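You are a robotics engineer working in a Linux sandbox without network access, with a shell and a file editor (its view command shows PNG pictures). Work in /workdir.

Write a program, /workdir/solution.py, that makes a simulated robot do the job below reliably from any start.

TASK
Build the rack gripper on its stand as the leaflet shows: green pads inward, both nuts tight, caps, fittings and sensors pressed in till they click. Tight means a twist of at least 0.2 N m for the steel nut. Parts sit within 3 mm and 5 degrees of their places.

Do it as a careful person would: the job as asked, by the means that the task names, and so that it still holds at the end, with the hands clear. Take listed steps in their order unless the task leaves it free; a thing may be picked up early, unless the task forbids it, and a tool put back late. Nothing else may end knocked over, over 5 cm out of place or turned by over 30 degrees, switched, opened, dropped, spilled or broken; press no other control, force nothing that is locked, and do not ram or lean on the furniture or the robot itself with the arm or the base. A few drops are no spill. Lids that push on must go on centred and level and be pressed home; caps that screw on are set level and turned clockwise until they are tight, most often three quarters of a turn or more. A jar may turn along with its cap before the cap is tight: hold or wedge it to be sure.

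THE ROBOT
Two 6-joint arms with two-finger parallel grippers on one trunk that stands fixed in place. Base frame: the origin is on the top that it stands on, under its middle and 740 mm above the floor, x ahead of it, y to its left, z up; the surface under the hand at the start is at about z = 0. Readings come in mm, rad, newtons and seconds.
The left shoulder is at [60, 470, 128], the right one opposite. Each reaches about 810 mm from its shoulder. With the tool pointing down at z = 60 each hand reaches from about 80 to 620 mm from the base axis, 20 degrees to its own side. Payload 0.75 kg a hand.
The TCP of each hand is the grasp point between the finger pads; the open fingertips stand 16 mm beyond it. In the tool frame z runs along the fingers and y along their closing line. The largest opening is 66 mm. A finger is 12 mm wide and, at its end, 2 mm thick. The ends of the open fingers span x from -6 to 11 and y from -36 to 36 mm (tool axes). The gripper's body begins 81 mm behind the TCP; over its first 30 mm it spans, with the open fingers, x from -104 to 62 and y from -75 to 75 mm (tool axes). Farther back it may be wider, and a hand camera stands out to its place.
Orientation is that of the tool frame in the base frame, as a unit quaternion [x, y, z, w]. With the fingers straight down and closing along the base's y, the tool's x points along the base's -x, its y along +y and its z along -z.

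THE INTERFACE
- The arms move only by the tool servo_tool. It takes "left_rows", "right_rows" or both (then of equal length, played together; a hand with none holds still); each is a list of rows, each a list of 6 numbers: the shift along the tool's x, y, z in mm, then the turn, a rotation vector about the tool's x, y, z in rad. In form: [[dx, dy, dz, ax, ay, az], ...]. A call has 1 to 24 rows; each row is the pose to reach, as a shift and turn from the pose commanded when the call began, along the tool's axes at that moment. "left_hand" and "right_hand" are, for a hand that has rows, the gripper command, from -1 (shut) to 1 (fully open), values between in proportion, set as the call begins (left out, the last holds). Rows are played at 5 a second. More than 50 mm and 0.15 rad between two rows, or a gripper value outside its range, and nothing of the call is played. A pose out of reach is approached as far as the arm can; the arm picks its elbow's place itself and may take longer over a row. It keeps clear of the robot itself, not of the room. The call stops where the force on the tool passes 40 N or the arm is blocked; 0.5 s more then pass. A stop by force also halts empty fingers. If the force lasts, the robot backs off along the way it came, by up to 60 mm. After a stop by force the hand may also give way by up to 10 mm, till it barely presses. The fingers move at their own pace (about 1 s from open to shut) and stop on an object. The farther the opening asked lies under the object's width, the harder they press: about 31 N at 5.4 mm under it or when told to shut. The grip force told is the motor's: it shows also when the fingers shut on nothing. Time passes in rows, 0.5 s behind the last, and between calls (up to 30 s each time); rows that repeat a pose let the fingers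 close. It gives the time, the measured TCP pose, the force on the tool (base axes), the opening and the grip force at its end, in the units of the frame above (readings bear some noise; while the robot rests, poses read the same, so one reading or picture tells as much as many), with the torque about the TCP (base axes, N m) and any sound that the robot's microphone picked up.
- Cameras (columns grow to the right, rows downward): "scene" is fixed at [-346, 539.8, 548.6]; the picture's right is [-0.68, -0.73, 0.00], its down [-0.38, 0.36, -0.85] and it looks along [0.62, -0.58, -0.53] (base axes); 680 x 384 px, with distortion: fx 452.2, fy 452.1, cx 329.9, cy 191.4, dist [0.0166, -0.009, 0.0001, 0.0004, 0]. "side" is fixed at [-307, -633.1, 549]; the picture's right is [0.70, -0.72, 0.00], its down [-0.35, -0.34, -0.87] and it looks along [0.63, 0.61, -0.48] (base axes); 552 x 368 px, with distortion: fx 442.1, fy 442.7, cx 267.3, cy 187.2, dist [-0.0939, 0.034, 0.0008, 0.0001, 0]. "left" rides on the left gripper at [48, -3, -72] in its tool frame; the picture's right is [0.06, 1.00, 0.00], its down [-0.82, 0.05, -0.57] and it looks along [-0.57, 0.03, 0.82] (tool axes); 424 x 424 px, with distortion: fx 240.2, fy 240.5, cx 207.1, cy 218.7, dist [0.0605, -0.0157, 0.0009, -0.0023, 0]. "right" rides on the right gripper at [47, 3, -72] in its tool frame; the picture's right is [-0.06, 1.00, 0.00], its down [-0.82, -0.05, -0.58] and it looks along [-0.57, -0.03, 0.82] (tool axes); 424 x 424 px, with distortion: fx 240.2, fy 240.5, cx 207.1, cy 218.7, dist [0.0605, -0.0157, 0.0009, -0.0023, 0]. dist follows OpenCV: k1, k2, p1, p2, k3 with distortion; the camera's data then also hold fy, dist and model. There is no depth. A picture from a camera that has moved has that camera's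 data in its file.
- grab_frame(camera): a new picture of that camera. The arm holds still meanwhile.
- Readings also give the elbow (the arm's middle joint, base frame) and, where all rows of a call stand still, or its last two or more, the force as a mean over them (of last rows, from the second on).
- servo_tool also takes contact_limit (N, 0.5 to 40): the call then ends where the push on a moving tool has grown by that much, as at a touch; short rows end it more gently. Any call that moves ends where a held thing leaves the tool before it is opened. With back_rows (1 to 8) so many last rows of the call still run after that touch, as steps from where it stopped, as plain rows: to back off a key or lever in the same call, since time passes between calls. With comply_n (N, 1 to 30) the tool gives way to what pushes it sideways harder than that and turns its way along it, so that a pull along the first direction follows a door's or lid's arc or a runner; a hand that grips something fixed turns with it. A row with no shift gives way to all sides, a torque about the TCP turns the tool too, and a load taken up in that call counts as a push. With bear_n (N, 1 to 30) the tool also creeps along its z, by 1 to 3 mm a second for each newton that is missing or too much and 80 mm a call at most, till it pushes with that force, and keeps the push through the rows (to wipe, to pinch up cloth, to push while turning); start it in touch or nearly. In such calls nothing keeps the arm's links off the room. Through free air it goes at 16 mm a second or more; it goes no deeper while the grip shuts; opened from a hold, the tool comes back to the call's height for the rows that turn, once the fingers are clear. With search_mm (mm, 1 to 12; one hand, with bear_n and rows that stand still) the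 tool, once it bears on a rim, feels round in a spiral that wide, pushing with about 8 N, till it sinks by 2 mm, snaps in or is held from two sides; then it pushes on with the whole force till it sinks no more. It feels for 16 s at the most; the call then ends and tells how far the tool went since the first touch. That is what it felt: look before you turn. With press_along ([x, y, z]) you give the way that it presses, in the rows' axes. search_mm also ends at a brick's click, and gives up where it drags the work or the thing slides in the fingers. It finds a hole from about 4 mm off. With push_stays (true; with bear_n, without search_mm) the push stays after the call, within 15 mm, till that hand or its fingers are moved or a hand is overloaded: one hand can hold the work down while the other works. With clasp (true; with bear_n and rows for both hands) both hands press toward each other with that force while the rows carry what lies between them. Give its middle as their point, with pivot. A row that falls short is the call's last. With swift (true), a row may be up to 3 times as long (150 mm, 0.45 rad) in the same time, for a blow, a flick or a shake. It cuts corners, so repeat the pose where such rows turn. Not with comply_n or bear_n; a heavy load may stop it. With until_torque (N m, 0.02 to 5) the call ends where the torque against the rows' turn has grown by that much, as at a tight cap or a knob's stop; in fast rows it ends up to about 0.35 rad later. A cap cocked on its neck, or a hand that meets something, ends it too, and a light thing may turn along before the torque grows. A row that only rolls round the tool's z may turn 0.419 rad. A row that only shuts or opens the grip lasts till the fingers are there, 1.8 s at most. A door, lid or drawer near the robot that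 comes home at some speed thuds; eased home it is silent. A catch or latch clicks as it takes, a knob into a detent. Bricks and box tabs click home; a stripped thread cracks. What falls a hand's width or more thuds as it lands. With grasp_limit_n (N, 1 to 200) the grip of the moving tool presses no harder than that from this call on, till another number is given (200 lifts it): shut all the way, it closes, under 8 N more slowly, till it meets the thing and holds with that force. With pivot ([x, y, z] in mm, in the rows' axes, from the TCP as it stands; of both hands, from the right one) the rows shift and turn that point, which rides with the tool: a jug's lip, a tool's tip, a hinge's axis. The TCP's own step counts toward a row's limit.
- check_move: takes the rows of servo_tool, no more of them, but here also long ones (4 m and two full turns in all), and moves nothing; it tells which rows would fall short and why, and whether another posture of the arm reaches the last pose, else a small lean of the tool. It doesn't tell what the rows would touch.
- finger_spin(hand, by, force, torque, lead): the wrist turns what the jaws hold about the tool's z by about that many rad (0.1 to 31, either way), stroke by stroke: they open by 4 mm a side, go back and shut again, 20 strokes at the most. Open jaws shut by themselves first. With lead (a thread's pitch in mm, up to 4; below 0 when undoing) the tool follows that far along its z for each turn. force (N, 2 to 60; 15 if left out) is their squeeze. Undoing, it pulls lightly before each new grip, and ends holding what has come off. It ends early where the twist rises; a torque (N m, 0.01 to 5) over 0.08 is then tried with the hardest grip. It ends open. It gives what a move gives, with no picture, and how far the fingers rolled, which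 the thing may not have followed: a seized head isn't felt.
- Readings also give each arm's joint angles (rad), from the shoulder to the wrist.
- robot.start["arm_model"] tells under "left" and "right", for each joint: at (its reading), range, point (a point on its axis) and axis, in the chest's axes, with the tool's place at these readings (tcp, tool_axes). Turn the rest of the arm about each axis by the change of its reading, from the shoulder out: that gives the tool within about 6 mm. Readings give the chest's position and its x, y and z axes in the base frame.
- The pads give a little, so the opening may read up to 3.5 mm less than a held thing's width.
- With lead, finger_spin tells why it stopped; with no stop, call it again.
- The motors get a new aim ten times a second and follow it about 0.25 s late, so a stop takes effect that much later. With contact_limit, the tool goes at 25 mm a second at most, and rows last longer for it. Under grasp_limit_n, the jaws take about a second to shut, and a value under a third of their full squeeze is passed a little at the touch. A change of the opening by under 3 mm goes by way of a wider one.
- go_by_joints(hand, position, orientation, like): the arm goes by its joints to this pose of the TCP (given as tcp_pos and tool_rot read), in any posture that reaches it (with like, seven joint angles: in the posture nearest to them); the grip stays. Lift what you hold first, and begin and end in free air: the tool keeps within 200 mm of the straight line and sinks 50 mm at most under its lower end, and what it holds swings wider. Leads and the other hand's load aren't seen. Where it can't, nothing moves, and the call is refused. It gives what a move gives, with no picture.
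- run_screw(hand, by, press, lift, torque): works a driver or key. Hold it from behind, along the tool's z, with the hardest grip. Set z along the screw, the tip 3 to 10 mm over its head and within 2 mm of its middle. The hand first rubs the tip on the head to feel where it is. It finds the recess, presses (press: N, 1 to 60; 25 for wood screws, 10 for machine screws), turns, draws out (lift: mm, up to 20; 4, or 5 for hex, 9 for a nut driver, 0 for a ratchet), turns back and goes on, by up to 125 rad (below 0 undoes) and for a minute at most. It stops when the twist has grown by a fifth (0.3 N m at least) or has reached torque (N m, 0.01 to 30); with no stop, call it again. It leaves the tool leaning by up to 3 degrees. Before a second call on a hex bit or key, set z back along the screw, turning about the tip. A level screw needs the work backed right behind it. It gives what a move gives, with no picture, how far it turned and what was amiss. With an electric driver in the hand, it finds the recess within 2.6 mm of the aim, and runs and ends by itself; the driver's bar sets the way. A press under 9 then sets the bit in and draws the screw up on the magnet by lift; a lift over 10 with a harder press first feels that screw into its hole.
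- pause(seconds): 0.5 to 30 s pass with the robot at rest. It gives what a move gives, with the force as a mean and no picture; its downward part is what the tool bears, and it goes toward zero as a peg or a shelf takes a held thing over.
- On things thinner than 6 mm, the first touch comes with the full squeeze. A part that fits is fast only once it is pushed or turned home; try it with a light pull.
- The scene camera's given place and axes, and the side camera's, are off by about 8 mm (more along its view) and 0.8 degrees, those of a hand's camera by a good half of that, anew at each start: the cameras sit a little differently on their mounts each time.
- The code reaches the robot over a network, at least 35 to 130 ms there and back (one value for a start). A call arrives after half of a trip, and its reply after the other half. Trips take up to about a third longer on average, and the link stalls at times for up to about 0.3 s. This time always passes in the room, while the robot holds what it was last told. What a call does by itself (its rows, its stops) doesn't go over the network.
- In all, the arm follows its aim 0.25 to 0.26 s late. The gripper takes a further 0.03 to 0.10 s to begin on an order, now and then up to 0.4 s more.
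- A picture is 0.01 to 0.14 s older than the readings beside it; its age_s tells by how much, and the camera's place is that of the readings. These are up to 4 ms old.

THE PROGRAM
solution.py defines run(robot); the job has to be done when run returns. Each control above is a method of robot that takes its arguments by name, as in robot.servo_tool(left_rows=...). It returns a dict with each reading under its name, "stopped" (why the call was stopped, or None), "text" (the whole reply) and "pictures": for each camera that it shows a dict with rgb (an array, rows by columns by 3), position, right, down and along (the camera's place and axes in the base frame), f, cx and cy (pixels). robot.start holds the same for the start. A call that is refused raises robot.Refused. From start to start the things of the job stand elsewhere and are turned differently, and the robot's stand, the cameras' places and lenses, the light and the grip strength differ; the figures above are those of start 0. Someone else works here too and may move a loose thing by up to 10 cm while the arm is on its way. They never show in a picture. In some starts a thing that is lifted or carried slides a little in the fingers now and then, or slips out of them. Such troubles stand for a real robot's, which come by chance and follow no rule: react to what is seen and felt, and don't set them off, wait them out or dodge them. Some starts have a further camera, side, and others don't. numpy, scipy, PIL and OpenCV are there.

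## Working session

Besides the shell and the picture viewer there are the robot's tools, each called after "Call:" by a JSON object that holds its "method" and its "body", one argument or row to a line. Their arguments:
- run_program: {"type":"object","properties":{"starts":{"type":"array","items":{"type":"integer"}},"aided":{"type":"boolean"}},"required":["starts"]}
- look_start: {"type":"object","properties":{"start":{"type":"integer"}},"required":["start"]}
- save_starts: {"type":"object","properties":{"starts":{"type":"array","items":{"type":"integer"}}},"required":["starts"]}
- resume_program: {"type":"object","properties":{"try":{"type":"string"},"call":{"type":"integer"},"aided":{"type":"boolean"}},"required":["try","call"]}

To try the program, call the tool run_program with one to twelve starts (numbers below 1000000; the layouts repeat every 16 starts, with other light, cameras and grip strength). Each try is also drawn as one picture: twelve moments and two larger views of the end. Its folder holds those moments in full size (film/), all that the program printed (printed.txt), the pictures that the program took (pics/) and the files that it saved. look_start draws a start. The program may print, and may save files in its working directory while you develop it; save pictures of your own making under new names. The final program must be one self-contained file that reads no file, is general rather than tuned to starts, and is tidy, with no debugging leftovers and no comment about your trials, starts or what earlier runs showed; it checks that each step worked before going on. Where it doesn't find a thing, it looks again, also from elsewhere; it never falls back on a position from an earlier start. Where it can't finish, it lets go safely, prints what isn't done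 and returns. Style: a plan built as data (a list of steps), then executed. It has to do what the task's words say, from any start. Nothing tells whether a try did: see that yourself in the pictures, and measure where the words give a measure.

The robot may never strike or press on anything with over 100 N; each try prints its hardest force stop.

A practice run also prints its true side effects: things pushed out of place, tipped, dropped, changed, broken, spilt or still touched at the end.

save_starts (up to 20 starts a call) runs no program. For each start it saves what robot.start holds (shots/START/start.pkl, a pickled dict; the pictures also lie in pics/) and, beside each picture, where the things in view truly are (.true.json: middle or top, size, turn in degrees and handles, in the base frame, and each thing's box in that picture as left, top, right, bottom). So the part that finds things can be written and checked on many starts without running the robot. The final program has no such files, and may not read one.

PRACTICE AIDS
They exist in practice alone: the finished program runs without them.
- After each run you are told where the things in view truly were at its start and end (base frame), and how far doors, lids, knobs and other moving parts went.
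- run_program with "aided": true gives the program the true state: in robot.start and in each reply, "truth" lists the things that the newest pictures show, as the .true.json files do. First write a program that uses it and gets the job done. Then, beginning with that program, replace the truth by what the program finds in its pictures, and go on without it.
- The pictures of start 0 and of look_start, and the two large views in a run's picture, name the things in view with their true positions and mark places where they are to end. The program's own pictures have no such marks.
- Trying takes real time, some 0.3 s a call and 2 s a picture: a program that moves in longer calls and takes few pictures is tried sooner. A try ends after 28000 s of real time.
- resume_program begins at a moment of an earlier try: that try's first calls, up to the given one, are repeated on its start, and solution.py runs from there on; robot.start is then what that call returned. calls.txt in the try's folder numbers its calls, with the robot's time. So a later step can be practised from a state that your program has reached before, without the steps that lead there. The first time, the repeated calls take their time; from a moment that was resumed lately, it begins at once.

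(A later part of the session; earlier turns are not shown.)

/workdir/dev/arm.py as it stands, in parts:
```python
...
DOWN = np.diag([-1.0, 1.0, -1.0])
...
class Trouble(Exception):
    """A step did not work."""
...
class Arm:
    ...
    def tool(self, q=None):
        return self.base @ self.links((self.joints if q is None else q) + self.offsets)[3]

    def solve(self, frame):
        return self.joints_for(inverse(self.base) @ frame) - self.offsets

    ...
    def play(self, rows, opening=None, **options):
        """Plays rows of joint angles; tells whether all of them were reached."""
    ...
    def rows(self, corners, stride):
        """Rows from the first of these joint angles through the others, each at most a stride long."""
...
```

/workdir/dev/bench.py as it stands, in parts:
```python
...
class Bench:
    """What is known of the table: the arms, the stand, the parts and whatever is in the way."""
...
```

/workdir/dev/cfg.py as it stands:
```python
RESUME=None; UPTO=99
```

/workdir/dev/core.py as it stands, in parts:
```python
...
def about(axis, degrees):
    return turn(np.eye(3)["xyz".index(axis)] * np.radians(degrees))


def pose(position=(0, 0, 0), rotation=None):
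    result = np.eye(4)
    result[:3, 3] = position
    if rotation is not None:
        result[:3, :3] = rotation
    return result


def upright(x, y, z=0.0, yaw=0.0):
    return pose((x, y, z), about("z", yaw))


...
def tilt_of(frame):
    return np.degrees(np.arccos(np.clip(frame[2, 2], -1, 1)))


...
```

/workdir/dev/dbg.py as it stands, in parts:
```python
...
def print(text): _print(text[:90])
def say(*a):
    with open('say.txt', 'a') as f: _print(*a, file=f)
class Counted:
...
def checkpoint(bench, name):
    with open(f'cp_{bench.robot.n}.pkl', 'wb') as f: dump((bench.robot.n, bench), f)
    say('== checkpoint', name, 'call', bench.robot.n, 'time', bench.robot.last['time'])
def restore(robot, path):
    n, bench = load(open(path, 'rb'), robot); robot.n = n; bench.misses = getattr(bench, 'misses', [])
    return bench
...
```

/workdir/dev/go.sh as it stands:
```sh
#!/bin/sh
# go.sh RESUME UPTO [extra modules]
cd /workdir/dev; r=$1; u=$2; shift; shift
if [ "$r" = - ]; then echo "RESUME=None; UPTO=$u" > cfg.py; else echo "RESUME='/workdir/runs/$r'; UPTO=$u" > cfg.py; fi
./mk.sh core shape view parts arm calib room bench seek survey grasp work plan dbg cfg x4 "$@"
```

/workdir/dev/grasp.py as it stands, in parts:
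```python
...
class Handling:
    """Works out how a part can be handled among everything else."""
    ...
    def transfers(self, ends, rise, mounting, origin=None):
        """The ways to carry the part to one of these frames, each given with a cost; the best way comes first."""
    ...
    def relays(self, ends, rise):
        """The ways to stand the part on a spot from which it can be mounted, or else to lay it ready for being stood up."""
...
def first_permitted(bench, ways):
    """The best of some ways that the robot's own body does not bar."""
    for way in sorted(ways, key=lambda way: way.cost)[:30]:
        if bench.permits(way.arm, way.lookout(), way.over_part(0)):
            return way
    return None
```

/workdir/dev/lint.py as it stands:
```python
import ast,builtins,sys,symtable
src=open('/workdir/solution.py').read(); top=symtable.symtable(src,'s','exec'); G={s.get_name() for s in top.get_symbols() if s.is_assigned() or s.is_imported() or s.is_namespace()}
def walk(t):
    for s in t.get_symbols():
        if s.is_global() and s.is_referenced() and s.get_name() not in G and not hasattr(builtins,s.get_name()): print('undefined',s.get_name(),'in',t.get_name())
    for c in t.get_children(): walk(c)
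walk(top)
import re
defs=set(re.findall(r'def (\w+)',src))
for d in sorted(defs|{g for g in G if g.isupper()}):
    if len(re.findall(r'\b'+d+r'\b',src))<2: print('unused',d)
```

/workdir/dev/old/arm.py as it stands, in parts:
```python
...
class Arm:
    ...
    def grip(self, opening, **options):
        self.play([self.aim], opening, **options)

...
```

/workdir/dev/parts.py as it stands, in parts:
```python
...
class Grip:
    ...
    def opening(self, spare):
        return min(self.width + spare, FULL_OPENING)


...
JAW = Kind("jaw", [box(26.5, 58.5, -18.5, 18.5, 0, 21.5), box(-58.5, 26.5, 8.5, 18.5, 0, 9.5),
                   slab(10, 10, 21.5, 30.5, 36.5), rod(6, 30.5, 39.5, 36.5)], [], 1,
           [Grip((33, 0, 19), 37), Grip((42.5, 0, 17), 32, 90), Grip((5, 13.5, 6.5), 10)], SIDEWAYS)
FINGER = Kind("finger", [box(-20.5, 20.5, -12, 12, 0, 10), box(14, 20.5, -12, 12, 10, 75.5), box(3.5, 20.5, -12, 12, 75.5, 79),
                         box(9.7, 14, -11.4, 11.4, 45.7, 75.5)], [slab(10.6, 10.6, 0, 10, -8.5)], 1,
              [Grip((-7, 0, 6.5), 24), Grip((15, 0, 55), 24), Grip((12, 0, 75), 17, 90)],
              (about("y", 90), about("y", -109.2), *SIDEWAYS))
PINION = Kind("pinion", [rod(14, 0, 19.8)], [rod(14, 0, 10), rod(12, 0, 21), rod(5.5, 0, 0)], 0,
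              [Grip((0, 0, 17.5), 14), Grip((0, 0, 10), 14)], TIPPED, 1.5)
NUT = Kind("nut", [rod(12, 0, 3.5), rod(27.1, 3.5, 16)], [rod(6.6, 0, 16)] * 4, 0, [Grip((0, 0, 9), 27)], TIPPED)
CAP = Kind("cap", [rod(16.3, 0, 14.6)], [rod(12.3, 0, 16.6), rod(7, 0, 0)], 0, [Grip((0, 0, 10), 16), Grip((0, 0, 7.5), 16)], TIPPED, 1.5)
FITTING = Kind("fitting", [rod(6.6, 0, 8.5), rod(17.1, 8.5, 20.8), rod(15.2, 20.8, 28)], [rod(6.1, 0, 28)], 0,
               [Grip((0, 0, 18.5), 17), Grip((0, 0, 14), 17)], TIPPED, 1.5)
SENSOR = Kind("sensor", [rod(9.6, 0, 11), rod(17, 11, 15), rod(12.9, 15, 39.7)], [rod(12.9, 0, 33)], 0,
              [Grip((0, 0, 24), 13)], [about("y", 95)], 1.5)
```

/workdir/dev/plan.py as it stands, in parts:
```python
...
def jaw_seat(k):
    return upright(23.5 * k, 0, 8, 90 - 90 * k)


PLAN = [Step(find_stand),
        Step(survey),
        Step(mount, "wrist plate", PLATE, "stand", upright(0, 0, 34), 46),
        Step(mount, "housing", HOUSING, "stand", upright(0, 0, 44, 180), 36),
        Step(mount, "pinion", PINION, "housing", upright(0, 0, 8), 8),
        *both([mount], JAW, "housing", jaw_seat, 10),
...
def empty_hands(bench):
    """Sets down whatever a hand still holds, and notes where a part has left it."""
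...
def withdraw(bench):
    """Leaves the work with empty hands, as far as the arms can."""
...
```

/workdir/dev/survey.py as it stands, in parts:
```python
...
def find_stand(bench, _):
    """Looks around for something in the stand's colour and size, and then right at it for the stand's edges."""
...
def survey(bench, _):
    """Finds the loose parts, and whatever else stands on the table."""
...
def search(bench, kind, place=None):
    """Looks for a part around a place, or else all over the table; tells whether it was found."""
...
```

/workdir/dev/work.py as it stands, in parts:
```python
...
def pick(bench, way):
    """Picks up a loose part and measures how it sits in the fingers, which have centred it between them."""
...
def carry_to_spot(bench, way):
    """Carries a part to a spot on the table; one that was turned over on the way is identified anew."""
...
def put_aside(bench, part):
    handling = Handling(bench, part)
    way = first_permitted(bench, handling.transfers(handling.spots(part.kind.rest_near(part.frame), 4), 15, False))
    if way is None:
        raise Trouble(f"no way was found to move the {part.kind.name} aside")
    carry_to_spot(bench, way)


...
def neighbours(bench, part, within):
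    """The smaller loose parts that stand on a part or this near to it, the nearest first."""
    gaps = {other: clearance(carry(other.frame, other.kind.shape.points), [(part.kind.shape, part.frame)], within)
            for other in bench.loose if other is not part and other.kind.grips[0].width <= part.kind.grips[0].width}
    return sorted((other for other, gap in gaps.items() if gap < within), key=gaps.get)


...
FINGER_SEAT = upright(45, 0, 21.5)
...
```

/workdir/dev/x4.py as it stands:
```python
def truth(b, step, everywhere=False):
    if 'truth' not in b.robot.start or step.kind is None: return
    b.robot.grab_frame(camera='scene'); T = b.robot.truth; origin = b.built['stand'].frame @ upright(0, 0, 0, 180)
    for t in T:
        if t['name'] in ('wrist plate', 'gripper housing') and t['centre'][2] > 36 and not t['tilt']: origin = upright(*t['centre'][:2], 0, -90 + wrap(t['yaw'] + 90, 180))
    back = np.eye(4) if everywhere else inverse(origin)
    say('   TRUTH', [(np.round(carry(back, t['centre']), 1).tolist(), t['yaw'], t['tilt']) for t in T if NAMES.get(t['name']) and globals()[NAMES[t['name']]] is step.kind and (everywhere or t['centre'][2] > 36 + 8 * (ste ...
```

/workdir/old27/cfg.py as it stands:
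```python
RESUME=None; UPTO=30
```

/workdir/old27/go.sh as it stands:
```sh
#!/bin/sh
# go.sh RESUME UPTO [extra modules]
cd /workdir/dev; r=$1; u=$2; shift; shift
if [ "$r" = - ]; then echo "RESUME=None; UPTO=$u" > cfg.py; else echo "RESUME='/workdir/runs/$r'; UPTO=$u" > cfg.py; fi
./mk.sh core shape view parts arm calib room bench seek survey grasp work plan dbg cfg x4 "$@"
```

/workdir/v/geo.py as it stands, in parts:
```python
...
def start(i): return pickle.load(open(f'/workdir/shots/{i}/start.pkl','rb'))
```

```bash
cd /workdir/dev; cat plan.py dbg.py mk.sh fake.py x3.py x5.py x6.py; ./go.sh - 99; cd ..; python3 dev/lint.py
```

```text
# ---------------------------------------------------------------- the plan

TROUBLES_PER_STEP = 6


class Step:
    """An action on a part whose seat is given from a base and which starts to enter that seat so many mm above it."""

    def __init__(self, action, name=None, kind=None, base=None, seat=None, entry=0.0):
        self.action, self.name, self.kind, self.base, self.seat, self.entry = action, name, kind, base, seat, entry

    def __str__(self):
        return self.action.__name__.replace("_", " ") + (f": {self.name}" if self.name else "")


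def both(actions, kind, base, seat, entry=0.0):
    return [Step(action, f"{end} {kind.name}", kind, base.format(end), seat(k), entry)
            for end, k in (("left", -1), ("right", 1)) for action in actions]


def jaw_seat(k):
    return upright(23.5 * k, 0, 8, 90 - 90 * k)


PLAN = [Step(find_stand),
        Step(survey),
        Step(mount, "wrist plate", PLATE, "stand", upright(0, 0, 34), 46),
        Step(mount, "housing", HOUSING, "stand", upright(0, 0, 44, 180), 36),
        Step(mount, "pinion", PINION, "housing", upright(0, 0, 8), 8),
        *both([mount], JAW, "housing", jaw_seat, 10),
        *both([centre], JAW, "housing", jaw_seat),
        Step(mount, "cover", COVER, "stand", upright(0, 0, 62), 18),
        *both([start_on_its_stud, tighten], NUT, "stand", lambda k: upright(-28 * k, 0, 70), 10),
        *both([mount], FINGER, "{} jaw", lambda k: FINGER_SEAT, 19.5),
        *both([plug_in, press_home], CAP, "{} finger", lambda k: CAP_SEAT, 9.5),
        *both([centre], JAW, "housing", jaw_seat),
        *both([plug_in, press_home], FITTING, "housing", lambda k: upright(70 * k, -42, 4), 8.5),
        *both([plug_in, press_home], SENSOR, "housing", lambda k: upright(70 * k, 42, 2), 11)]


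def empty_hands(bench):
    """Sets down whatever a hand still holds, and notes where a part has left it."""
    for arm in bench.arms:
        if arm.load and arm.holds_load():
            put_back(bench, arm)
        elif arm.load:
            part, arm.load = arm.load, None
            bench.lose(part, carry(arm.tool(), PAD))


def restore_order(bench, step):
    """After a trouble: empties the hands, looks for lost parts and sees that a finger still stands ready for its cap."""
    empty_hands(bench)
    while bench.lost:
        search(bench, *bench.lost.pop())
    if step.kind is CAP and step.name not in bench.built:
        review(bench, step.base)


def withdraw(bench):
    """Leaves the work with empty hands, as far as the arms can."""
    for action in [empty_hands] * 2 + [Bench.make_way] * 2:
        try:
            action(bench)
        except (Trouble, bench.robot.Refused) as trouble:
            print(f"While withdrawing: {trouble}")


def run(robot):
    robot = Counted(robot)
    bench = restore(robot, RESUME) if RESUME else Bench(robot)
    troubles, in_order = Counter(), True
    while pending := [step for step in PLAN[:UPTO] if step not in bench.done]:
        step = pending[0]
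        say('#####', step)
        try:
            if in_order:
                step.action(bench, step)
                bench.done.append(step)
                truth(bench, step); checkpoint(bench, str(step)); bench.glances = None
            else:
                restore_order(bench, step)
            in_order = True
        except (Trouble, robot.Refused) as trouble:
            print(f"{step}: {trouble}")
            say('TROUBLE', trouble); truth(bench, step, True); checkpoint(bench, 'trouble')
            troubles[step] += 1
            in_order = False
            if troubles[step] == TROUBLES_PER_STEP:
                break
    withdraw(bench)
    print("Not done: " + ", ".join(map(str, pending)) if pending else "The gripper is built.")


import pickle, time
np.set_printoptions(precision=2, suppress=True, linewidth=170)
def note(tag, arm=None, **kw):
    e = dict(tag=tag, **kw)
    if arm is not None: e.update(side=arm.side, q=arm.joints.copy(), aim=arm.aim.copy(), F=arm.force, M=arm.torque, opening=arm.opening, time=arm.reply['time'], text=tail(arm.reply), truth=arm.reply.get('truth'), tool=arm.tool(), n=getattr(arm.robot, 'n', 0))
    with open('log.pkl', 'ab') as f: pickle.dump(e, f)
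_print = print
def print(text): _print(text[:90])
def say(*a):
    with open('say.txt', 'a') as f: _print(*a, file=f)
class Counted:
    def __init__(s, robot): s.r = robot; s.n = 0; s.start = robot.start; s.Refused = robot.Refused; s.last = robot.start; s.truth = None
    def __getattr__(s, name):
        f = getattr(s.r, name)
        def call(**kw):
            s.n += 1; rep = f(**kw)
            if 'time' in rep: s.last = rep
            if 'heard' in rep['text']: say('      HEARD', s.n, name, re.findall('heard.*', rep['text']))
            if 'truth' in rep: s.truth = rep['truth']
            return rep
        return call
NAMES = {'wrist plate': 'PLATE', 'gripper housing': 'HOUSING', 'brass pinion': 'PINION', 'gripper cover': 'COVER', 'toothed jaw': 'JAW', 'gripper finger': 'FINGER', 'steel nut': 'NUT', 'finger cap': 'CAP', 'air fitting': 'FITTING', 'jaw sensor': 'SENSOR'}
def consts(): return {k: v for k, v in globals().items() if k.isupper() and isinstance(v, (Kind, Shape))}
def dump(obj, f):
    table = {id(v): k for k, v in consts().items()}
    class P(pickle.Pickler):
        def persistent_id(s, o):
            if isinstance(o, Counted): return ('robot',)
            if isinstance(o, type) and o.__name__ in globals() and globals()[o.__name__] is o: return ('name', o.__name__)
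            if isinstance(o, Step): return ('step', PLAN.index(o))
            if id(o) in table: return ('name', table[id(o)])
    P(f).dump(obj)
def load(f, robot=None):
    class U(pickle.Unpickler):
        def persistent_load(s, p): return robot if p[0] == 'robot' else PLAN[p[1]] if p[0] == 'step' else globals()[p[1]]
    return U(f).load()
def checkpoint(bench, name):
    with open(f'cp_{bench.robot.n}.pkl', 'wb') as f: dump((bench.robot.n, bench), f)
    say('== checkpoint', name, 'call', bench.robot.n, 'time', bench.robot.last['time'])
def restore(robot, path):
    n, bench = load(open(path, 'rb'), robot); robot.n = n; bench.misses = getattr(bench, 'misses', [])
    return bench
def tail(reply): return ' | '.join(l for l in reply['text'].split('\n') if not l.startswith(('left_', 'right_', 'chest', 'time', 'truth', 'left joints', 'right joints')))[:500]
_play = Arm.play
def play(self, rows, opening=None, **o):
    q0, a0 = self.joints.copy(), self.aim.copy(); ok = _play(self, rows, opening, **o)
    o = {k: v for k, v in o.items() if 'rows' not in k}
    note('play', self, q0=q0, aim0=a0, rows=np.array(rows), options=o, ok=ok)
    say(f' {self.robot.n} {self.side[0]} rows {len(rows)}', '' if opening is None else f'open {opening:.0f}', {k: v for k, v in o.items() if k != 'press_along'} or '', 'pad', np.round(carry(self.tool(), PAD), 1), 'lag', np.round((self.joints - self.aim) * 1e3).astype(int), 'F', self.force, f'w {self.opening}', tail(self.reply))
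    return ok
Arm.play = play
_picture = Arm.picture
def picture(self):
    pic = _picture(self); self.robot.pic = pic; note('pic', self, pic=pic, mount=self.mount, truth2=getattr(self.robot, 'truth', None)); return pic
Arm.picture = picture
_find = Bench.find
def find(self, shot, thing, slack=0.0):
    seen = self.tracker.expect(shot, thing)[0]; m = _find(self, shot, thing, slack); d = difference(seen, m.frame)
    scr = self.screens(shot, thing)
    note('match', n=self.robot.n, kind=thing.kind.name, frame=m.frame, seen=seen, score=m.score, count=m.count, held=thing.carrier is not None, pixels=shot.edges(thing.kind.shape, m.frame, scr)[1].astype(np.float32), screens=[([k for k, v in consts().items() if getattr(v, 'shape', v) is s][0], f, g) for s, f, g in scr], free=np.packbits(shot.free))
    if m.count: say(f'   {self.robot.n} see {thing.kind.name}{" held" if thing.carrier else ""}{" wide" * (np.ndim(slack) > 0)} {m.score:.2f} n{m.count}', np.round(d[:3], 1), np.round(np.degrees(d[3:]), 1))
    return m
Bench.find = find
#!/bin/sh
cd /workdir/dev; out=/workdir/solution.py; : > $out
for f in "$@"; do cat $f.py >> $out; done; python3 -m py_compile $out && wc -l $out
# dry run of the whole plan against an ideal robot and ideal vision: catches plain coding errors
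exec(open('/workdir/dev/off.py').read())
import traceback
quiet='-v' not in sys.argv
def say(*a):
    if not quiet or str(a[0]).startswith(('#','way','TROUBLE','again','   SLID')): print(*a)
truth=checkpoint=lambda *a: None
b=loadcp(sys.argv[1]); b.done=PLAN[:2]
class R:
    Refused=KeyError; n=0
    def __init__(s): s.P={a.side:a.read_pose(a.joints) for a in b.arms}; s.w={a.side:66 for a in b.arms}; s.start={}
    def rep(s,text='',stopped=None):
        r=dict(text=text,stopped=stopped); s.n+=1
        for k,P in s.P.items(): r.update({k+'_tcp_pos':P[:3,3],k+'_tool_rot':Rotation.from_matrix(P[:3,:3]).as_quat(),k+'_ft_force':np.zeros(3),k+'_ft_torque':np.zeros(3),k+'_grip_width':s.w[k]})
        return r
    def servo_tool(s,**o):
        a=[a for a in b.arms if a.side+'_rows' in o][0]; rows=np.array(o[a.side+'_rows']); assert 1<=len(rows)<=24
        F=[pose()]+[nudge(pose(),r) for r in rows]; d=np.array([difference(x,y) for x,y in zip(F,F[1:])])
        assert np.linalg.norm(d[:,:3],axis=1).max()<50 and (np.linalg.norm(d[:,3:],axis=1).max()<0.15 or np.abs(d[:,3:5]).max()<1e-3), d
        q=a.read_joints(nudge(a.read_pose(a.aim),rows[-1])); q=q+np.array([0,10.5e-3+7.3e-5*(60*np.cos(q[1])+300*np.sin(q[1])),6e-3,0,1e-3,0])
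        s.P[a.side]=a.read_pose(np.clip(a.joints,q-0.9*FRICTION_LAG,q+0.9*FRICTION_LAG))
        if a.side+'_hand' in o:
            w=33*(o[a.side+'_hand']+1); s.w[a.side]=w if w>1 else (a.grip.width-1.5 if a.grip else 0)
        return s.rep('heard: snap' if o.get('bear_n',0)==s.click else '', 'torque' if 'until_torque' in o else None)
    click=20
    def pause(s,**o): return s.rep()
    def check_move(s,**o): return s.rep()
    def go_by_joints(s,**o): return s.rep()
for a in b.arms: a.sag=np.array([0,10.5,6,0,1,0])*1e-3
r=R(); b.robot=r
for a in b.arms: a.robot=r
class FakeShot:
    def __init__(s,arm): s.arm,s.joints,s.opening=arm,arm.joints.copy(),arm.opening
    camera=Shot.camera
Bench.shoot=lambda s,arm,p=0: FakeShot(arm)
def find(s,shot,thing,slack=0.0):
    seen=s.tracker.expect(shot,thing)[0]; s.screens(shot,thing)
    if thing.kind is NUT and thing in s.built.values(): seen=seen@pose((0,0,-1.0))
    return Match(seen,np.eye(6),0.9,100)
Bench.find=find
Counted=lambda x:x; restore=lambda *a:b; RESUME=True; UPTO=99
t=time.time(); run(r); print(r.n,'calls',time.time()-t)
PARK = {"left": pose((230, 420, 290), tool_down(-20)), "right": pose((230, -420, 290), tool_down(20))}
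LOOKOUTS = {"left": ((280, 80, 280, 0, 0), (420, 200, 280, 0, 0), (390, 170, 260, -125, 0), (130, 190, 290, -160, 0), (280, 230, 280, -80, 10), (150, 210, 290, 0, 0), (290, 330, 290, 20, 0)),
            "right": ((290, -70, 280, 0, 0), (400, -200, 290, 0, 0), (470, -370, 290, 0, 10), (380, -130, 260, 120, 0), (110, -180, 290, 170, 0), (250, -150, 280, 70, 10), (170, -220, 290, 0, 0), (280, -370, 290, 0, 0))}
def run(robot):
    arms = {s: Arm(robot, s) for s in ('left', 'right')}
    note('start', start=robot.start)
    a = arms['right']; a.play(a.rows([a.solve(PARK['right'])]))
    for side, a in arms.items():
        for x, y, z, yaw, lean in LOOKOUTS[side]:
            T = pose((x, y, z), tool_down(yaw, lean)); q = a.solve(T)
            ok = a.play(a.rows([q]) + [q]); pic = a.picture(); note('survey', a, pic=pic)
            if not ok or not a.reaches(T): print('not ok', side, x, y, q, a.reply['text'][-300:])
        a.play(a.rows([a.solve(PARK[side])]))
    for cam in ('scene', 'side'):
        if cam in robot.start['pictures']: note(cam, pic=robot.grab_frame(camera=cam)['pictures'][cam])
    print(a.reply['time'])
def run(robot):
    robot = Counted(robot); b = restore(robot, RESUME)
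    for step in PLAN[:UPTO]:
        if step.name in b.built: continue
        say('#####', step.name)
        try: step.action(b, step)
        except Lost: reseed(b, step.kind); step.action(b, step)
        truth(b, step); checkpoint(b, step.name)
def run(robot):
    robot = Counted(robot); b = Bench(robot)
    find_stand(b); survey(b); checkpoint(b, 'survey')
    print(len(b.loose), robot.last['time'])
2150 /workdir/solution.py
unused __getattr__
unused __str__
unused persistent_id
unused persistent_load
unused run
```

```bash
cd /workdir/dev; time python3 fake.py 027_start113/cp_109.pkl 2>&1 | tail -n 12; cat off.py env.py; cat brief.sh blk.py ins.py sv.py
```

```text
##### press home: left fitting
##### plug in: right fitting
way True right 3.2042768825150416 lean 10.000000000000012 yaw 1.26015026036534 [ 396. -272.    0.] [277.89 -23.64  48.  ] []
##### press home: right fitting
##### plug in: left sensor
way True left 10.687999070270655 lean 29.999999999999993 yaw 1.2601256400183676 [420. -84.   0.] [358.79 118.18  46.01] []
##### press home: left sensor
##### plug in: right sensor
way True right 5.378563973294441 lean 10.000000000000012 yaw 166.26027530690493 [ 316. -406.    0.] [361.87 -21.79  46.01] []
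##### press home: right sensor
The gripper is built.
719 calls 98.43020915985107
exec(open('/workdir/dev/env.py').read())
NAMES = {'wrist plate': 'PLATE', 'gripper housing': 'HOUSING', 'brass pinion': 'PINION', 'gripper cover': 'COVER', 'toothed jaw': 'JAW', 'gripper finger': 'FINGER', 'steel nut': 'NUT', 'finger cap': 'CAP', 'air fitting': 'FITTING', 'jaw sensor': 'SENSOR'}
def truth_of(st):
    out={}
    for f in glob.glob(f'/workdir/shots/{st%16}/pics/*.true.json'):
        t=json.load(open(f)); t=t['things'] if isinstance(t,dict) else t
        for u in t: out[(u['name'],tuple(u['centre']))]=u
    return list(out.values())
class Fake:
    def __init__(s,start): s.start=start
import re, os, pickle, time, json, glob, sys
os.environ.setdefault('OPENBLAS_NUM_THREADS','1')
for _f in ('core','shape','view','parts','arm','calib','room','bench','seek','survey','grasp','work','plan'): exec(open(f'/workdir/dev/{_f}.py').read())
say=print
np.set_printoptions(precision=2,suppress=True,linewidth=170)
def campose(p):
    R=np.array([p['right'],p['down'],p['along']],float).T; u,s,vt=np.linalg.svd(R); return pose(p['position'],u@vt)
def roughmask(v,side,g=8):
    m=np.zeros(v.free.shape,np.uint8)
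    a={'left':[[(128,165),(132,200),(30,424),(0,424),(0,200)],[(283,172),(279,206),(360,424),(424,424),(424,216)]],
       'right':[[(120,160),(125,192),(25,424),(0,424),(0,198)],[(290,152),(286,194),(375,424),(424,424),(424,200)]]}[side]
    for q in a: cv2.fillPoly(m,[np.array(q)],1)
    v.free&=cv2.dilate(m,np.ones((2*g+1,2*g+1),np.uint8))==0
def draw(v,items,sc=2,flip=True):
    a=cv2.resize(np.clip(v.rgb,0,255).astype(np.uint8)[:,:,::-1],None,fx=sc,fy=sc,interpolation=cv2.INTER_CUBIC)
    for k,it in enumerate(items):
        _,uv,n=v.edges(*it)
        for u in uv: cv2.circle(a,tuple(np.round((u+0.5)*sc-0.5).astype(int)),1 if sc>=2 else 0,[(0,255,0),(255,0,255),(0,255,255),(0,0,255),(255,255,0)][k%5],-1)
    return np.ascontiguousarray(a[::-1,::-1]) if flip else a
def grid(ims,out,cols=3,labels=None):
    H=max(a.shape[0] for a in ims);W=max(a.shape[1] for a in ims); rows=(len(ims)+cols-1)//cols
    M=np.zeros((H*rows,W*cols,3),np.uint8)
    for i,a in enumerate(ims):
        a=np.ascontiguousarray(a)
        if labels is not None: cv2.putText(a,str(labels[i]),(3,14),0,0.5,(0,255,255),1)
        M[i//cols*H:i//cols*H+a.shape[0],i%cols*W:i%cols*W+a.shape[1]]=a
    cv2.imwrite(out,M)
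def readlog(path):
    out=[]
    with open(path,'rb') as f:
        while True:
            try: out.append(pickle.load(f))
            except EOFError: return out
def loadcp(path):
    class U(pickle.Unpickler):
        def persistent_load(s, p): return None if p[0] == 'robot' else PLAN[p[1]] if p[0] == 'step' else globals()[p[1]]
        def find_class(s, m, n): return globals()[n] if n in globals() and m.startswith('<') else super().find_class(m, n)
    b=U(open('/workdir/runs/'+path,'rb')).load()[1]
    if not hasattr(b,'trunk'):
        b.trunk=b.fixtures[:4]; b.lost=[]; b.done=[]
        for a in b.arms: a.grip=None
    b.misses=getattr(b,'misses',[])
    return b

def shots_of(run,b,ns):
    out=[]
    for e in readlog(glob.glob('/workdir/runs/'+run+'*')[0]+'/log.pkl'):
        if e['tag']=='pic' and e['n'] in ns:
            a=[a for a in b.arms if a.side==e['side']][0]; j,o=a.joints,a.opening; a.joints,a.opening=e['q'],e['opening']; out.append(Shot(a,e['pic'])); a.joints,a.opening=j,o
    return out
#!/bin/sh
# brief.sh run [from-pattern]
f=$(ls -d /workdir/runs/$1* | head -1)/say.txt
sed -n "/${2:-.}/,\$p" $f | grep -E "^#####|^TROUBLE|^   TRUTH|^way|^again|^identified|^   set down|== checkpoint trouble|^   SLID|^   swivel|^   BARRED" | python3 -c "
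import sys,re
out=''
for l in sys.stdin:
    l=re.sub(r'(\d+\.\d)\d+',r'\1',l.strip()); l=re.sub(r'\.0\b','',l); l=re.sub(r' +',' ',l).replace('== checkpoint trouble','cp').replace(', ',',')
    out+=('\n'+l[6:]) if l.startswith('#####') else ' | '+l
print(out)" | cut -c1-${3:-900}
# blk.py run pattern index [from-pattern]: the log of one step
import re,glob,sys
f=glob.glob(f'/workdir/runs/{sys.argv[1]}*/say.txt')[0]
B=[b for b in open(f).read().split('##### ')[1:] if re.search(sys.argv[2],b.split('\n')[0])][int(sys.argv[3])]
if len(sys.argv)>4: B=B[re.search(sys.argv[4],B).start():]
last=None
for l in B.split('\n'):
    if re.search('see (stand|housing)',l) or l==last: continue
    last=l
    l=re.sub(r'stops so far: \d+, the hardest at \d+ N|the commanded pose is now the measured one|the \w+ tool went since the first touch','',l)
    print(re.sub(' +',' ',re.sub(r'(\d\.\d\d)\d+',r'\1',l))[:200])
import re,glob,sys
pat=sys.argv[1]
for f in sorted(sum((glob.glob(f'/workdir/runs/{r}*/say.txt') for r in sys.argv[2:]),[])):
    for blk in open(f).read().split('##### ')[1:]:
        L=blk.split('\n')
        if not re.search(pat,L[0]): continue
        out=[]
        for l in L:
            n=lambda s: ','.join('%.1f'%float(x) for x in re.findall(r'-?\d+\.?\d*',s))
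            if l.startswith('way True'): out.append(l.split()[2][0]+' L%.0f'%float(l.split()[5]))
            elif l.startswith('align'): out.append('A'+n(l))
            elif l.startswith('lowered'): out.append('low '+n(l).split(',',2)[0]+'/'+n(l).split(',')[1])
            elif l.startswith('push at'): out.append('push '+n(l).split(',',2)[0]+'/'+n(l).split(',')[1])
            elif l.startswith('sunk') or l.startswith('seen at'): out.append(l)
            elif 'HEARD' in l: out.append('*'+''.join(re.findall('snap|click|pop|thud',l)))
            elif l.startswith('   CHECK'): out.append('C'+n(l)[:0]+l.split()[1])
            elif l.startswith('TROUBLE'): out.append(l[8:].upper())
            elif l.startswith('   SLID'): out.append('slid')
        if any(o[0]=='A' or o[0]=='*' for o in out): print(f.split('/')[3][-3:],L[0].split(': ')[1][:9],' '.join(out))
# sv.py run n1 n2 ... : pictures with matches; options: -z zoom crop around the finger tips, -r raw
exec(open('/workdir/dev/env.py').read())
args=[a for a in sys.argv[1:] if not a.startswith('-')]; opts=[a for a in sys.argv[1:] if a.startswith('-')]
run=glob.glob('/workdir/runs/'+args[0]+'*')[0]; L=readlog(run+'/log.pkl'); ims=[]; labs=[]
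pics=[e for e in L if e['tag']=='pic']
want=[pics[-int(a[1:])]['n'] if a[0]=='l' else int(a) for a in args[1:]]
for n in want:
    p=[e for e in pics if e['n']==n][0]; v=View(p['pic']); sc=4 if '-z' in opts else 2 if len(want)<=2 else 1.25
    a=cv2.resize(np.clip(v.rgb,0,255).astype(np.uint8)[:,:,::-1],None,fx=sc,fy=sc,interpolation=cv2.INTER_CUBIC)
    if '-g' in opts: a=(255*(a/255.)**0.6).astype(np.uint8)
    if '-r' not in opts:
        for k,m in enumerate(e for e in L if e['tag']=='match' and e['n']==n):
            for u in m['pixels']: cv2.circle(a,tuple(np.round((u+0.5)*sc-0.5).astype(int)),1 if sc>=2 else 0,[(0,255,0),(255,0,255),(0,255,255),(0,0,255),(255,255,0)][k%5],-1)
    if '-z' in opts: a=a[90*4:240*4,132*4:282*4]
    ims.append(np.ascontiguousarray(a[::-1,::-1])); labs.append(n)
grid(ims,'/workdir/v/o.png',2 if len(ims) in (2,4) else min(3,len(ims)),labs)
real	1m40.071s
user	1m38.887s
sys	0m0.496s
```

```bash
cd /workdir/dev; cat > x7.py <<'EOF'
def ready(bench, step, part):
    """like fetch, but stops when the part could be mounted directly"""
    housing = bench.built['stand'].frame @ upright(0, 0, 44, 180)
    base = bench.built['stand'].frame if step.base == 'stand' else housing if step.base == 'housing' else housing @ jaw_seat(1) if 'jaw' in step.base else housing @ jaw_seat(1) @ FINGER_SEAT
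    rise = step.entry + 8
    for _ in range(5):
        parts, ends = [p for p in bench.loose if p.kind is step.kind and p is not part], [(0, base @ step.seat)]
        if not parts:
            if not search(bench, step.kind): raise Trouble('none found')
            continue
        if tilt_of(parts[0].frame) < 20: return True
        t0 = time.process_time()
        way = first_permitted(bench, Handling(bench, parts[0]).relays(ends, rise))
        in_the_way = neighbours(bench, way.part, 5) if way else neighbours(bench, parts[0], 60)
        if way: say('way', False, way.arm.side, way.cost, 'lean', tilt_of(way.grasp @ pose(rotation=DOWN)), 'tilts', tilt_of(way.part.frame), tilt_of(way.end), way.part.frame[:3, 3], way.end[:3, 3], [o.kind.name for o in in_the_way], 'cpu', time.process_time() - t0)
        if in_the_way: put_aside(bench, in_the_way[0])
        elif way: carry_to_spot(bench, way)
        else: raise Trouble('no way')
    raise Trouble('too many relays')
def run(robot):
    robot = Counted(robot); b = restore(robot, RESUME) if RESUME else Bench(robot)
    rnd = np.random.default_rng(int(abs(robot.start['left_tcp_pos'][0]) * 10))
    if not RESUME:
        find_stand(b, None); survey(b, None); b.glances = None; b.done = PLAN[:2]; checkpoint(b, 'survey')
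    for kind in DROPS:
        step = [s for s in PLAN if s.kind is kind][-1 if kind is not JAW else 1]
        say('##### drop', kind.name)
        parts = [p for p in b.loose if p.kind is kind]
        if not parts: continue
        part, other = parts[0], (parts + [None])[1]
        try:
            way = first_permitted(b, Handling(b, part).transfers([(0, part.frame)], 15, True))
            pick(b, way); arm = way.arm
            high = rnd.choice([0, 100, 100])
            if high: arm.rise(high)
            arm.load = None
            arm.play([arm.aim] + arm.rows([arm.aim, arm.solve(pose((rnd.uniform(-20, 20), rnd.uniform(-20, 20), 5)) @ arm.tool() @ pose(rotation=about('y', rnd.uniform(-15, 15))))], 12), way.grip.opening(10))
            arm.load = part
            say('way dropped', high); truth(b, step, True)
        except Trouble as t:
            say('TROUBLE', t)
        res = None
        for attempt in range(3):
            try:
                empty_hands(b)
                while b.lost: search(b, *b.lost.pop())
                checkpoint(b, 'trouble')
                res = ready(b, step, other); break
            except (Trouble, robot.Refused) as t:
                say('TROUBLE', t); truth(b, step, True); checkpoint(b, 'trouble')
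        truth(b, step, True); print(f'{kind.name} {res} {robot.last["time"]}')
    withdraw(b)
DROPS = [SENSOR, FITTING, CAP, FINGER, PINION, NUT]
EOF
./go.sh - 99 x7
```

```text
2203 /workdir/solution.py
```

Call:
{"method": "run_program", "body": {
  "starts": [147,148],
  "aided": true
}}

```text
start 147: the program crashed; ended at 943 s after 662 calls; force stops 0; side effects: none; picture: runs/031_start147/film.png
truly, at the start (base frame, mm): wrist plate middle [452.0, 206.0, 5.0], turned 47.0 degrees; gripper housing middle [273.0, 264.0, 9.0], turned 56.0 degrees; brass pinion middle [80.0, -139.0, 11.0], turned 50.0 degrees; gripper cover middle [422.0, 343.0, 4.0], turned -73.0 degrees; toothed jaw middle [218.0, -92.0, 21.0], turned -58.0 degrees; gripper finger middle [344.0, -486.0, 40.0], turned -3.0 degrees; toothed jaw middle [325.0, -216.0, 21.0], turned -105.0 degrees; gripper finger middle [455.0, -349.0, 40.0], turned -163.0 degrees; steel nut middle [160.0, -336.0, 8.0], turned -165.0 degrees; finger cap middle [296.0, 121.0, 8.0], turned -91.0 degrees; air fitting middle [487.0, -181.0, 14.0], turned -8.0 degrees; jaw sensor middle [508.0, 6.0, 20.0], turned 27.0 degrees; steel nut middle [384.0, -362.0, 8.0], turned 124.0 degrees; finger cap middle [254.0, 31.0, 8.0], turned -148.0 degrees; air fitting middle [230.0, -235.0, 14.0], turned 152.0 degrees; jaw sensor middle [307.0, -381.0, 20.0], turned 99.0 degrees
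truly, at the end (base frame, mm): wrist plate middle [452.0, 206.0, 5.0], turned 47.0 degrees; gripper housing middle [273.0, 264.0, 9.0], turned 56.0 degrees; brass pinion middle [80.0, -139.0, 11.0], turned 50.0 degrees; gripper cover middle [422.0, 343.0, 4.0], turned -73.0 degrees; toothed jaw middle [218.0, -92.0, 21.0], turned -58.0 degrees; gripper finger middle [346.0, -482.0, 40.0], turned 0.0 degrees; toothed jaw middle [325.0, -216.0, 21.0], turned -105.0 degrees; gripper finger middle [455.0, -349.0, 40.0], turned -163.0 degrees; steel nut middle [160.0, -336.0, 8.0], turned -165.0 degrees; finger cap middle [296.0, 119.0, 8.0], turned -92.0 degrees; air fitting middle [488.0, -181.0, 14.0], turned 2.0 degrees; jaw sensor middle [508.0, 6.0, 20.0], turned 27.0 degrees; steel nut middle [384.0, -362.0, 8.0], turned 124.0 degrees; finger cap middle [254.0, 31.0, 8.0], turned -148.0 degrees; air fitting middle [230.0, -235.0, 14.0], turned 152.0 degrees; jaw sensor middle [150.0, 21.0, 20.0], turned 89.0 degrees
sensor True 627.8
fitting True 711.6
cap True 792.9
finger True 877.0
pinion True 935.7
Traceback (most recent call last):
  File "solution.py", line 2183, in run
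    pick(b, way); arm = way.arm
    ~~~~^^^^^^^^
  File "solution.py", line 1627, in pick
    arm, part = way.arm, way.part
                ^^^^^^^
AttributeError: 'NoneType' object has no attribute 'arm'

start 148: the program ran to its end; ended at 1669 s after 1105 calls; force stops 0; side effects: none; picture: runs/031_start148/film.png
truly, at the start (base frame, mm): wrist plate middle [431.0, 164.0, 5.0], turned -92.0 degrees; gripper housing middle [108.0, 278.0, 9.0], turned 70.0 degrees; brass pinion middle [421.0, -182.0, 11.0], turned 99.0 degrees; gripper cover middle [311.0, 203.0, 4.0], turned -146.0 degrees; toothed jaw middle [170.0, -214.0, 21.0], turned 27.0 degrees; gripper finger middle [425.0, -19.0, 40.0], turned 93.0 degrees; toothed jaw middle [296.0, -249.0, 21.0], turned -94.0 degrees; gripper finger middle [449.0, -353.0, 40.0], turned 1.0 degrees; steel nut middle [273.0, -437.0, 8.0], turned 45.0 degrees; finger cap middle [184.0, -9.0, 8.0], turned -97.0 degrees; air fitting middle [553.0, -346.0, 14.0], turned -30.0 degrees; jaw sensor middle [411.0, -129.0, 20.0], turned -173.0 degrees; steel nut middle [137.0, -348.0, 8.0], turned 137.0 degrees; finger cap middle [413.0, -288.0, 8.0], turned -3.0 degrees; air fitting middle [395.0, 199.0, 14.0], turned -30.0 degrees; jaw sensor middle [481.0, -297.0, 20.0], turned -114.0 degrees
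truly, at the end (base frame, mm): wrist plate middle [431.0, 164.0, 5.0], turned -92.0 degrees; gripper housing middle [108.0, 278.0, 9.0], turned 70.0 degrees; brass pinion middle [420.0, -182.0, 11.0], turned 107.0 degrees; gripper cover middle [311.0, 203.0, 4.0], turned -146.0 degrees; toothed jaw middle [171.0, -215.0, 21.0], turned 28.0 degrees; gripper finger middle [361.0, -76.0, 16.0], turned -142.0 degrees; toothed jaw middle [296.0, -249.0, 21.0], turned -94.0 degrees; gripper finger middle [449.0, -353.0, 40.0], turned 1.0 degrees; steel nut middle [273.0, -437.0, 8.0], turned 45.0 degrees; finger cap middle [194.0, 59.0, 8.0], turned -60.0 degrees; air fitting middle [108.0, -44.0, 14.0], turned 89.0 degrees; jaw sensor middle [411.0, -129.0, 20.0], turned -173.0 degrees; steel nut middle [138.0, -347.0, 8.0], turned 135.0 degrees; finger cap middle [413.0, -288.0, 8.0], turned -3.0 degrees; air fitting middle [395.0, 199.0, 14.0], turned -30.0 degrees; jaw sensor middle [110.0, 40.0, 20.0], turned -16.0 degrees
sensor True 444.6
fitting True 688.3
cap True 931.0
finger None 1417.1
pinion True 1574.7
nut True 1652.8
```

```bash
cd /workdir/dev; ./brief.sh 031_start147 drop 1500; echo; ./brief.sh 031_start148 drop 3500
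```

```text
drop sensor | way dropped 100 | TRUTH [([508,6,20],27,0),([309,-414,8],-172,95)] | again sensor 1 [ 314. -413.9 8.1] 95 -90 | identified sensor [ 313.5 -413.9 7.9] 94.8 -87.8 | cp call 220 time 293.4 | way False right 36.3 lean 90 tilts 94.8 95 [ 312.8 -394.1 9.6] [ 95.9 -45.9 9.8] [] cpu 26.6 | set down True | TRUTH [([508,6,20],27,0),([110,-61,8],-130,94)] | way False right 27.1 lean 45 tilts 95 0 [ 96 -46.2 9.8] [150. 20. 0.] [] cpu 5.1 | swivel 0.2 0.7 57 [ 7.1 0.1 -0.1 -1.1 24.3 -0.5] | SLID [-5.4 0.2 6.4 1.5 24 -0.4] | set down False | TRUTH [([508,6,20],27,0),([132,26,8],68,95)] | TROUBLE the sensor is not where it was | TRUTH [([508,6,20],27,0),([132,26,8],68,95)] | cp call 297 time 425.4 | again sensor 0.9 [134 25.9 8.1] 95 150 | identified sensor [131.9 26.5 7] 95 150.7 | cp call 333 time 465.9 | way False right 36.6 lean 100 tilts 95 95 [149.2 16.7 8.7] [135.9 5.9 9.8] [] cpu 27.2 | set down True | TRUTH [([508,6,20],27,0),([151,20,8],-40,94)] | way False left 27.3 lean 45 tilts 95 0 [136.6 5.7 9.8] [150. 20. 0.] [] cpu 6.3 | set down True | TRUTH [([508,6,20],27,0),([150,21,20],89,0)] | identified sensor [151.5 20.3 17.8] 0.2 44.9 | TRUTH [([508,6,20],27,0),([150,21,20],89,0)]
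drop fitting | way dropped 0 | TRUTH [([488,-181,14],2,0),([230,-235,14],152,0)] | again fitting 0.9 [ 490. -180. 14.] 0 0 | identified fitting [ 487.5 -176.7 11.4] 0 0 | cp call 492 time 711.6 | TRUTH [([488,-181,14],2,0),([230,-235,14],152,0)]
drop cap | way dropped 100 | TRUTH [([296,119,8],-92,0),([254,31,8],-148,0)] | again cap 1 [294. 118. 8.1] 90 180 | identified cap [295.1 118.8 7.1] 0.4 0.1 | cp call 553 time 792.9 | TRUTH [([296,119,8],-92,0),([254,31,8],-148,0)]
drop finger | way dropped 100 | TRUTH [([346,-482,40],0,0),([455,-349,40],-163,0)] | again finger 0.8 [ 348.9 -482.7 39.5 ] 0 -5.9 | identified finger [ 349.2 -481.7 40] 0.1 0.7 | cp call 615 time 877 | TRUTH [([346,-482,40],0,0),([455,-349,40],-163,0)]
drop pinion | TROUBLE the pinion is not where it was | again pinion 0.8 [ 82. -140. 10.5] 180 0 | identified pinion [ 80.3 -138.3 11.7] 0.1 0 | cp call 657 time 935.7 | TRUTH [([80,-139,11],50,0)]
drop nut | BARRED right [ 164. -338. 20.] right hand would fall short: row 9 (row 9: the arm would meet the robot's body; short by 25 mm and 0 rad; no clear posture reaches the last pose f e last pose from here; it does with the tool turned by [-0.2,-0,0] rad about the base axes) | BARRED right [ 164. -338. 20.] right hand would fall short: row 10 (row 10: the arm would meet the robot's body; short by 25 mm and 0 rad; no clear posture reaches the last pose e last pose from here; it does with the tool turned by [-0.2,-0,0] rad about the base axes) | BARRED right [ 164. -338. 20.] right hand would fall short: row 11 (row 11: the arm would meet the robot's body; short by 26 mm and 0 rad; no clear posture reaches the last pose e last pose from here; it does with the tool turned by [-0.2,-0,0] rad about the base axes) | BARRED right [ 164. -338. 20.] right hand would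 fall short: row 11 (row 11: the arm would meet the robot's body; short by 26 mm and 0 rad; no clear posture reaches the last pose e last pose from here; it does with the tool turned by [-0.2,-0,0] rad about the base axes)


drop sensor | way dropped 100 | TRUTH [([411,-129,20],-173,0),([512,-293,8],-77,95)] | again sensor 0.9 [ 517.9 -286 8.1] 95 6 | identified sensor [ 514.4 -287 7.8] 94.7 8.3 | cp call 230 time 294.4 | way False right 36.4 lean 100 tilts 94.7 95 [ 494.9 -289.9 9.5] [ 90.1 -60. 9.8] [] cpu 27.4 | set down True | TRUTH [([411,-129,20],-173,0),([109,-61,8],-86,94)] | way False right 27.1 lean 44.9 tilts 94.9 0 [ 90 -59.5 9.8] [110. 40. 0.] [] cpu 6.6 | set down True | TRUTH [([411,-129,20],-173,0),([110,40,20],-16,0)] | identified sensor [110 41.2 20.5] 0.6 0 | TRUTH [([411,-129,20],-173,0),([110,40,20],-16,0)]
drop fitting | way dropped 100 | TRUTH [([523,-337,9],98,90),([395,199,14],-30,0)] | again fitting 0.9 [ 526. -330. 8.5] 90 -168 | identified fitting [ 525.7 -331.2 7.7] 89.7 -171.4 | cp call 386 time 525.3 | way False right 29.7 lean 99.9 tilts 89.7 90 [ 539.6 -329.1 7.6] [ 140.1 -109.9 8.5] [] cpu 50.7 | set down True | TRUTH [([149,-102,8],-46,90),([395,199,14],-30,0)] | way False left 22.7 lean 45 tilts 89.9 0 [ 139.3 -109.7 8.5] [110. -40. 0.] [] cpu 8.1 | set down True | TRUTH [([108,-44,14],89,0),([395,199,14],-30,0)] | identified fitting [109.2 -42.8 14.4] 0.2 45 | TRUTH [([108,-44,14],89,0),([395,199,14],-30,0)]
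drop cap | way dropped 100 | TRUTH [([137,-188,8],-40,90),([413,-288,8],-3,0)] | again cap 0.9 [ 138. -186. 8.1] 90 108 | identified cap [ 138.8 -186.2 7.5] 89.5 -128.3 | cp call 546 time 770.7 | way False left 41.6 lean 129.9 tilts 89.5 90 [ 144 -179.7 7.4] [195.8 25.8 8.1] [] cpu 40.9 | set down True | TRUTH [([193,18,8],-45,90),([413,-288,8],-3,0)] | way False left 20.9 lean 49.9 tilts 90 0 [196.3 25.2 8] [190. 60. 0.] [] cpu 6.8 | SLID [ 4. 0 -0.7 0 -0.9 0] | set down True | TRUTH [([194,59,8],-60,0),([413,-288,8],-3,0)] | identified cap [192.9 61.9 7.9] 0.1 -135 | TRUTH [([194,59,8],-60,0),([413,-288,8],-3,0)]
drop finger | way dropped 100 | TRUTH [([361,-76,16],-142,98),([449,-353,40],1,0)] | again finger 0.8 [382. -10. 12.] 90 180 | again finger 0.7 [ 538. -218. 20.5] 90 -23.9 | again finger 0.7 [ 350. -186. 12.] 90 17.9 | again finger 0.7 [379.6 -56.8 39.5 ] 8.5e-07 -156 | cp call 761 time 1097.7 | again finger 0.8 [ 62. 266. 12.] 90 -18 | again finger 0.8 [ 82. 314. 12.] 90 -18 | again finger 0.7 [118. 230. 9.6] 109.2 102 | again finger 0.7 [486. 98. 9.6] 109.2 -84 | identified finger [514.3 38.2 2.3] 135.7 -175.7 | TROUBLE no way | TRUTH [([361,-76,16],-142,98),([449,-353,40],1,0)] | cp call 979 time 1417.1 | cp call 979 time 1417.1 | TROUBLE no way | TRUTH [([361,-76,16],-142,98),([449,-353,40],1,0)] | cp call 980 time 1417.1 | cp call 980 time 1417.1 | TROUBLE no way | TRUTH [([361,-76,16],-142,98),([449,-353,40],1,0)] | cp call 981 time 1417.1 | TRUTH [([361,-76,16],-142,98),([449,-353,40],1,0)]
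drop pinion | way dropped 0 | TRUTH [([420,-182,11],107,0)] | again pinion 1 [ 422. -178. 10.5] 180 0 | identified pinion [ 421.7 -178.1 10.6 ] 0.9 -0 | cp call 1041 time 1574.7 | TRUTH [([420,-182,11],107,0)]
drop nut | way dropped 0 | TRUTH [([273,-437,8],45,0),([138,-347,8],135,0)] | again nut 1 [ 138. -346. 13.5] 90 0 | identified nut [ 140.9 -341.5 5.8] 0.5 -0.1 | cp call 1101 time 1652.8 | TRUTH [([273,-437,8],45,0),([138,-347,8],135,0)]
```

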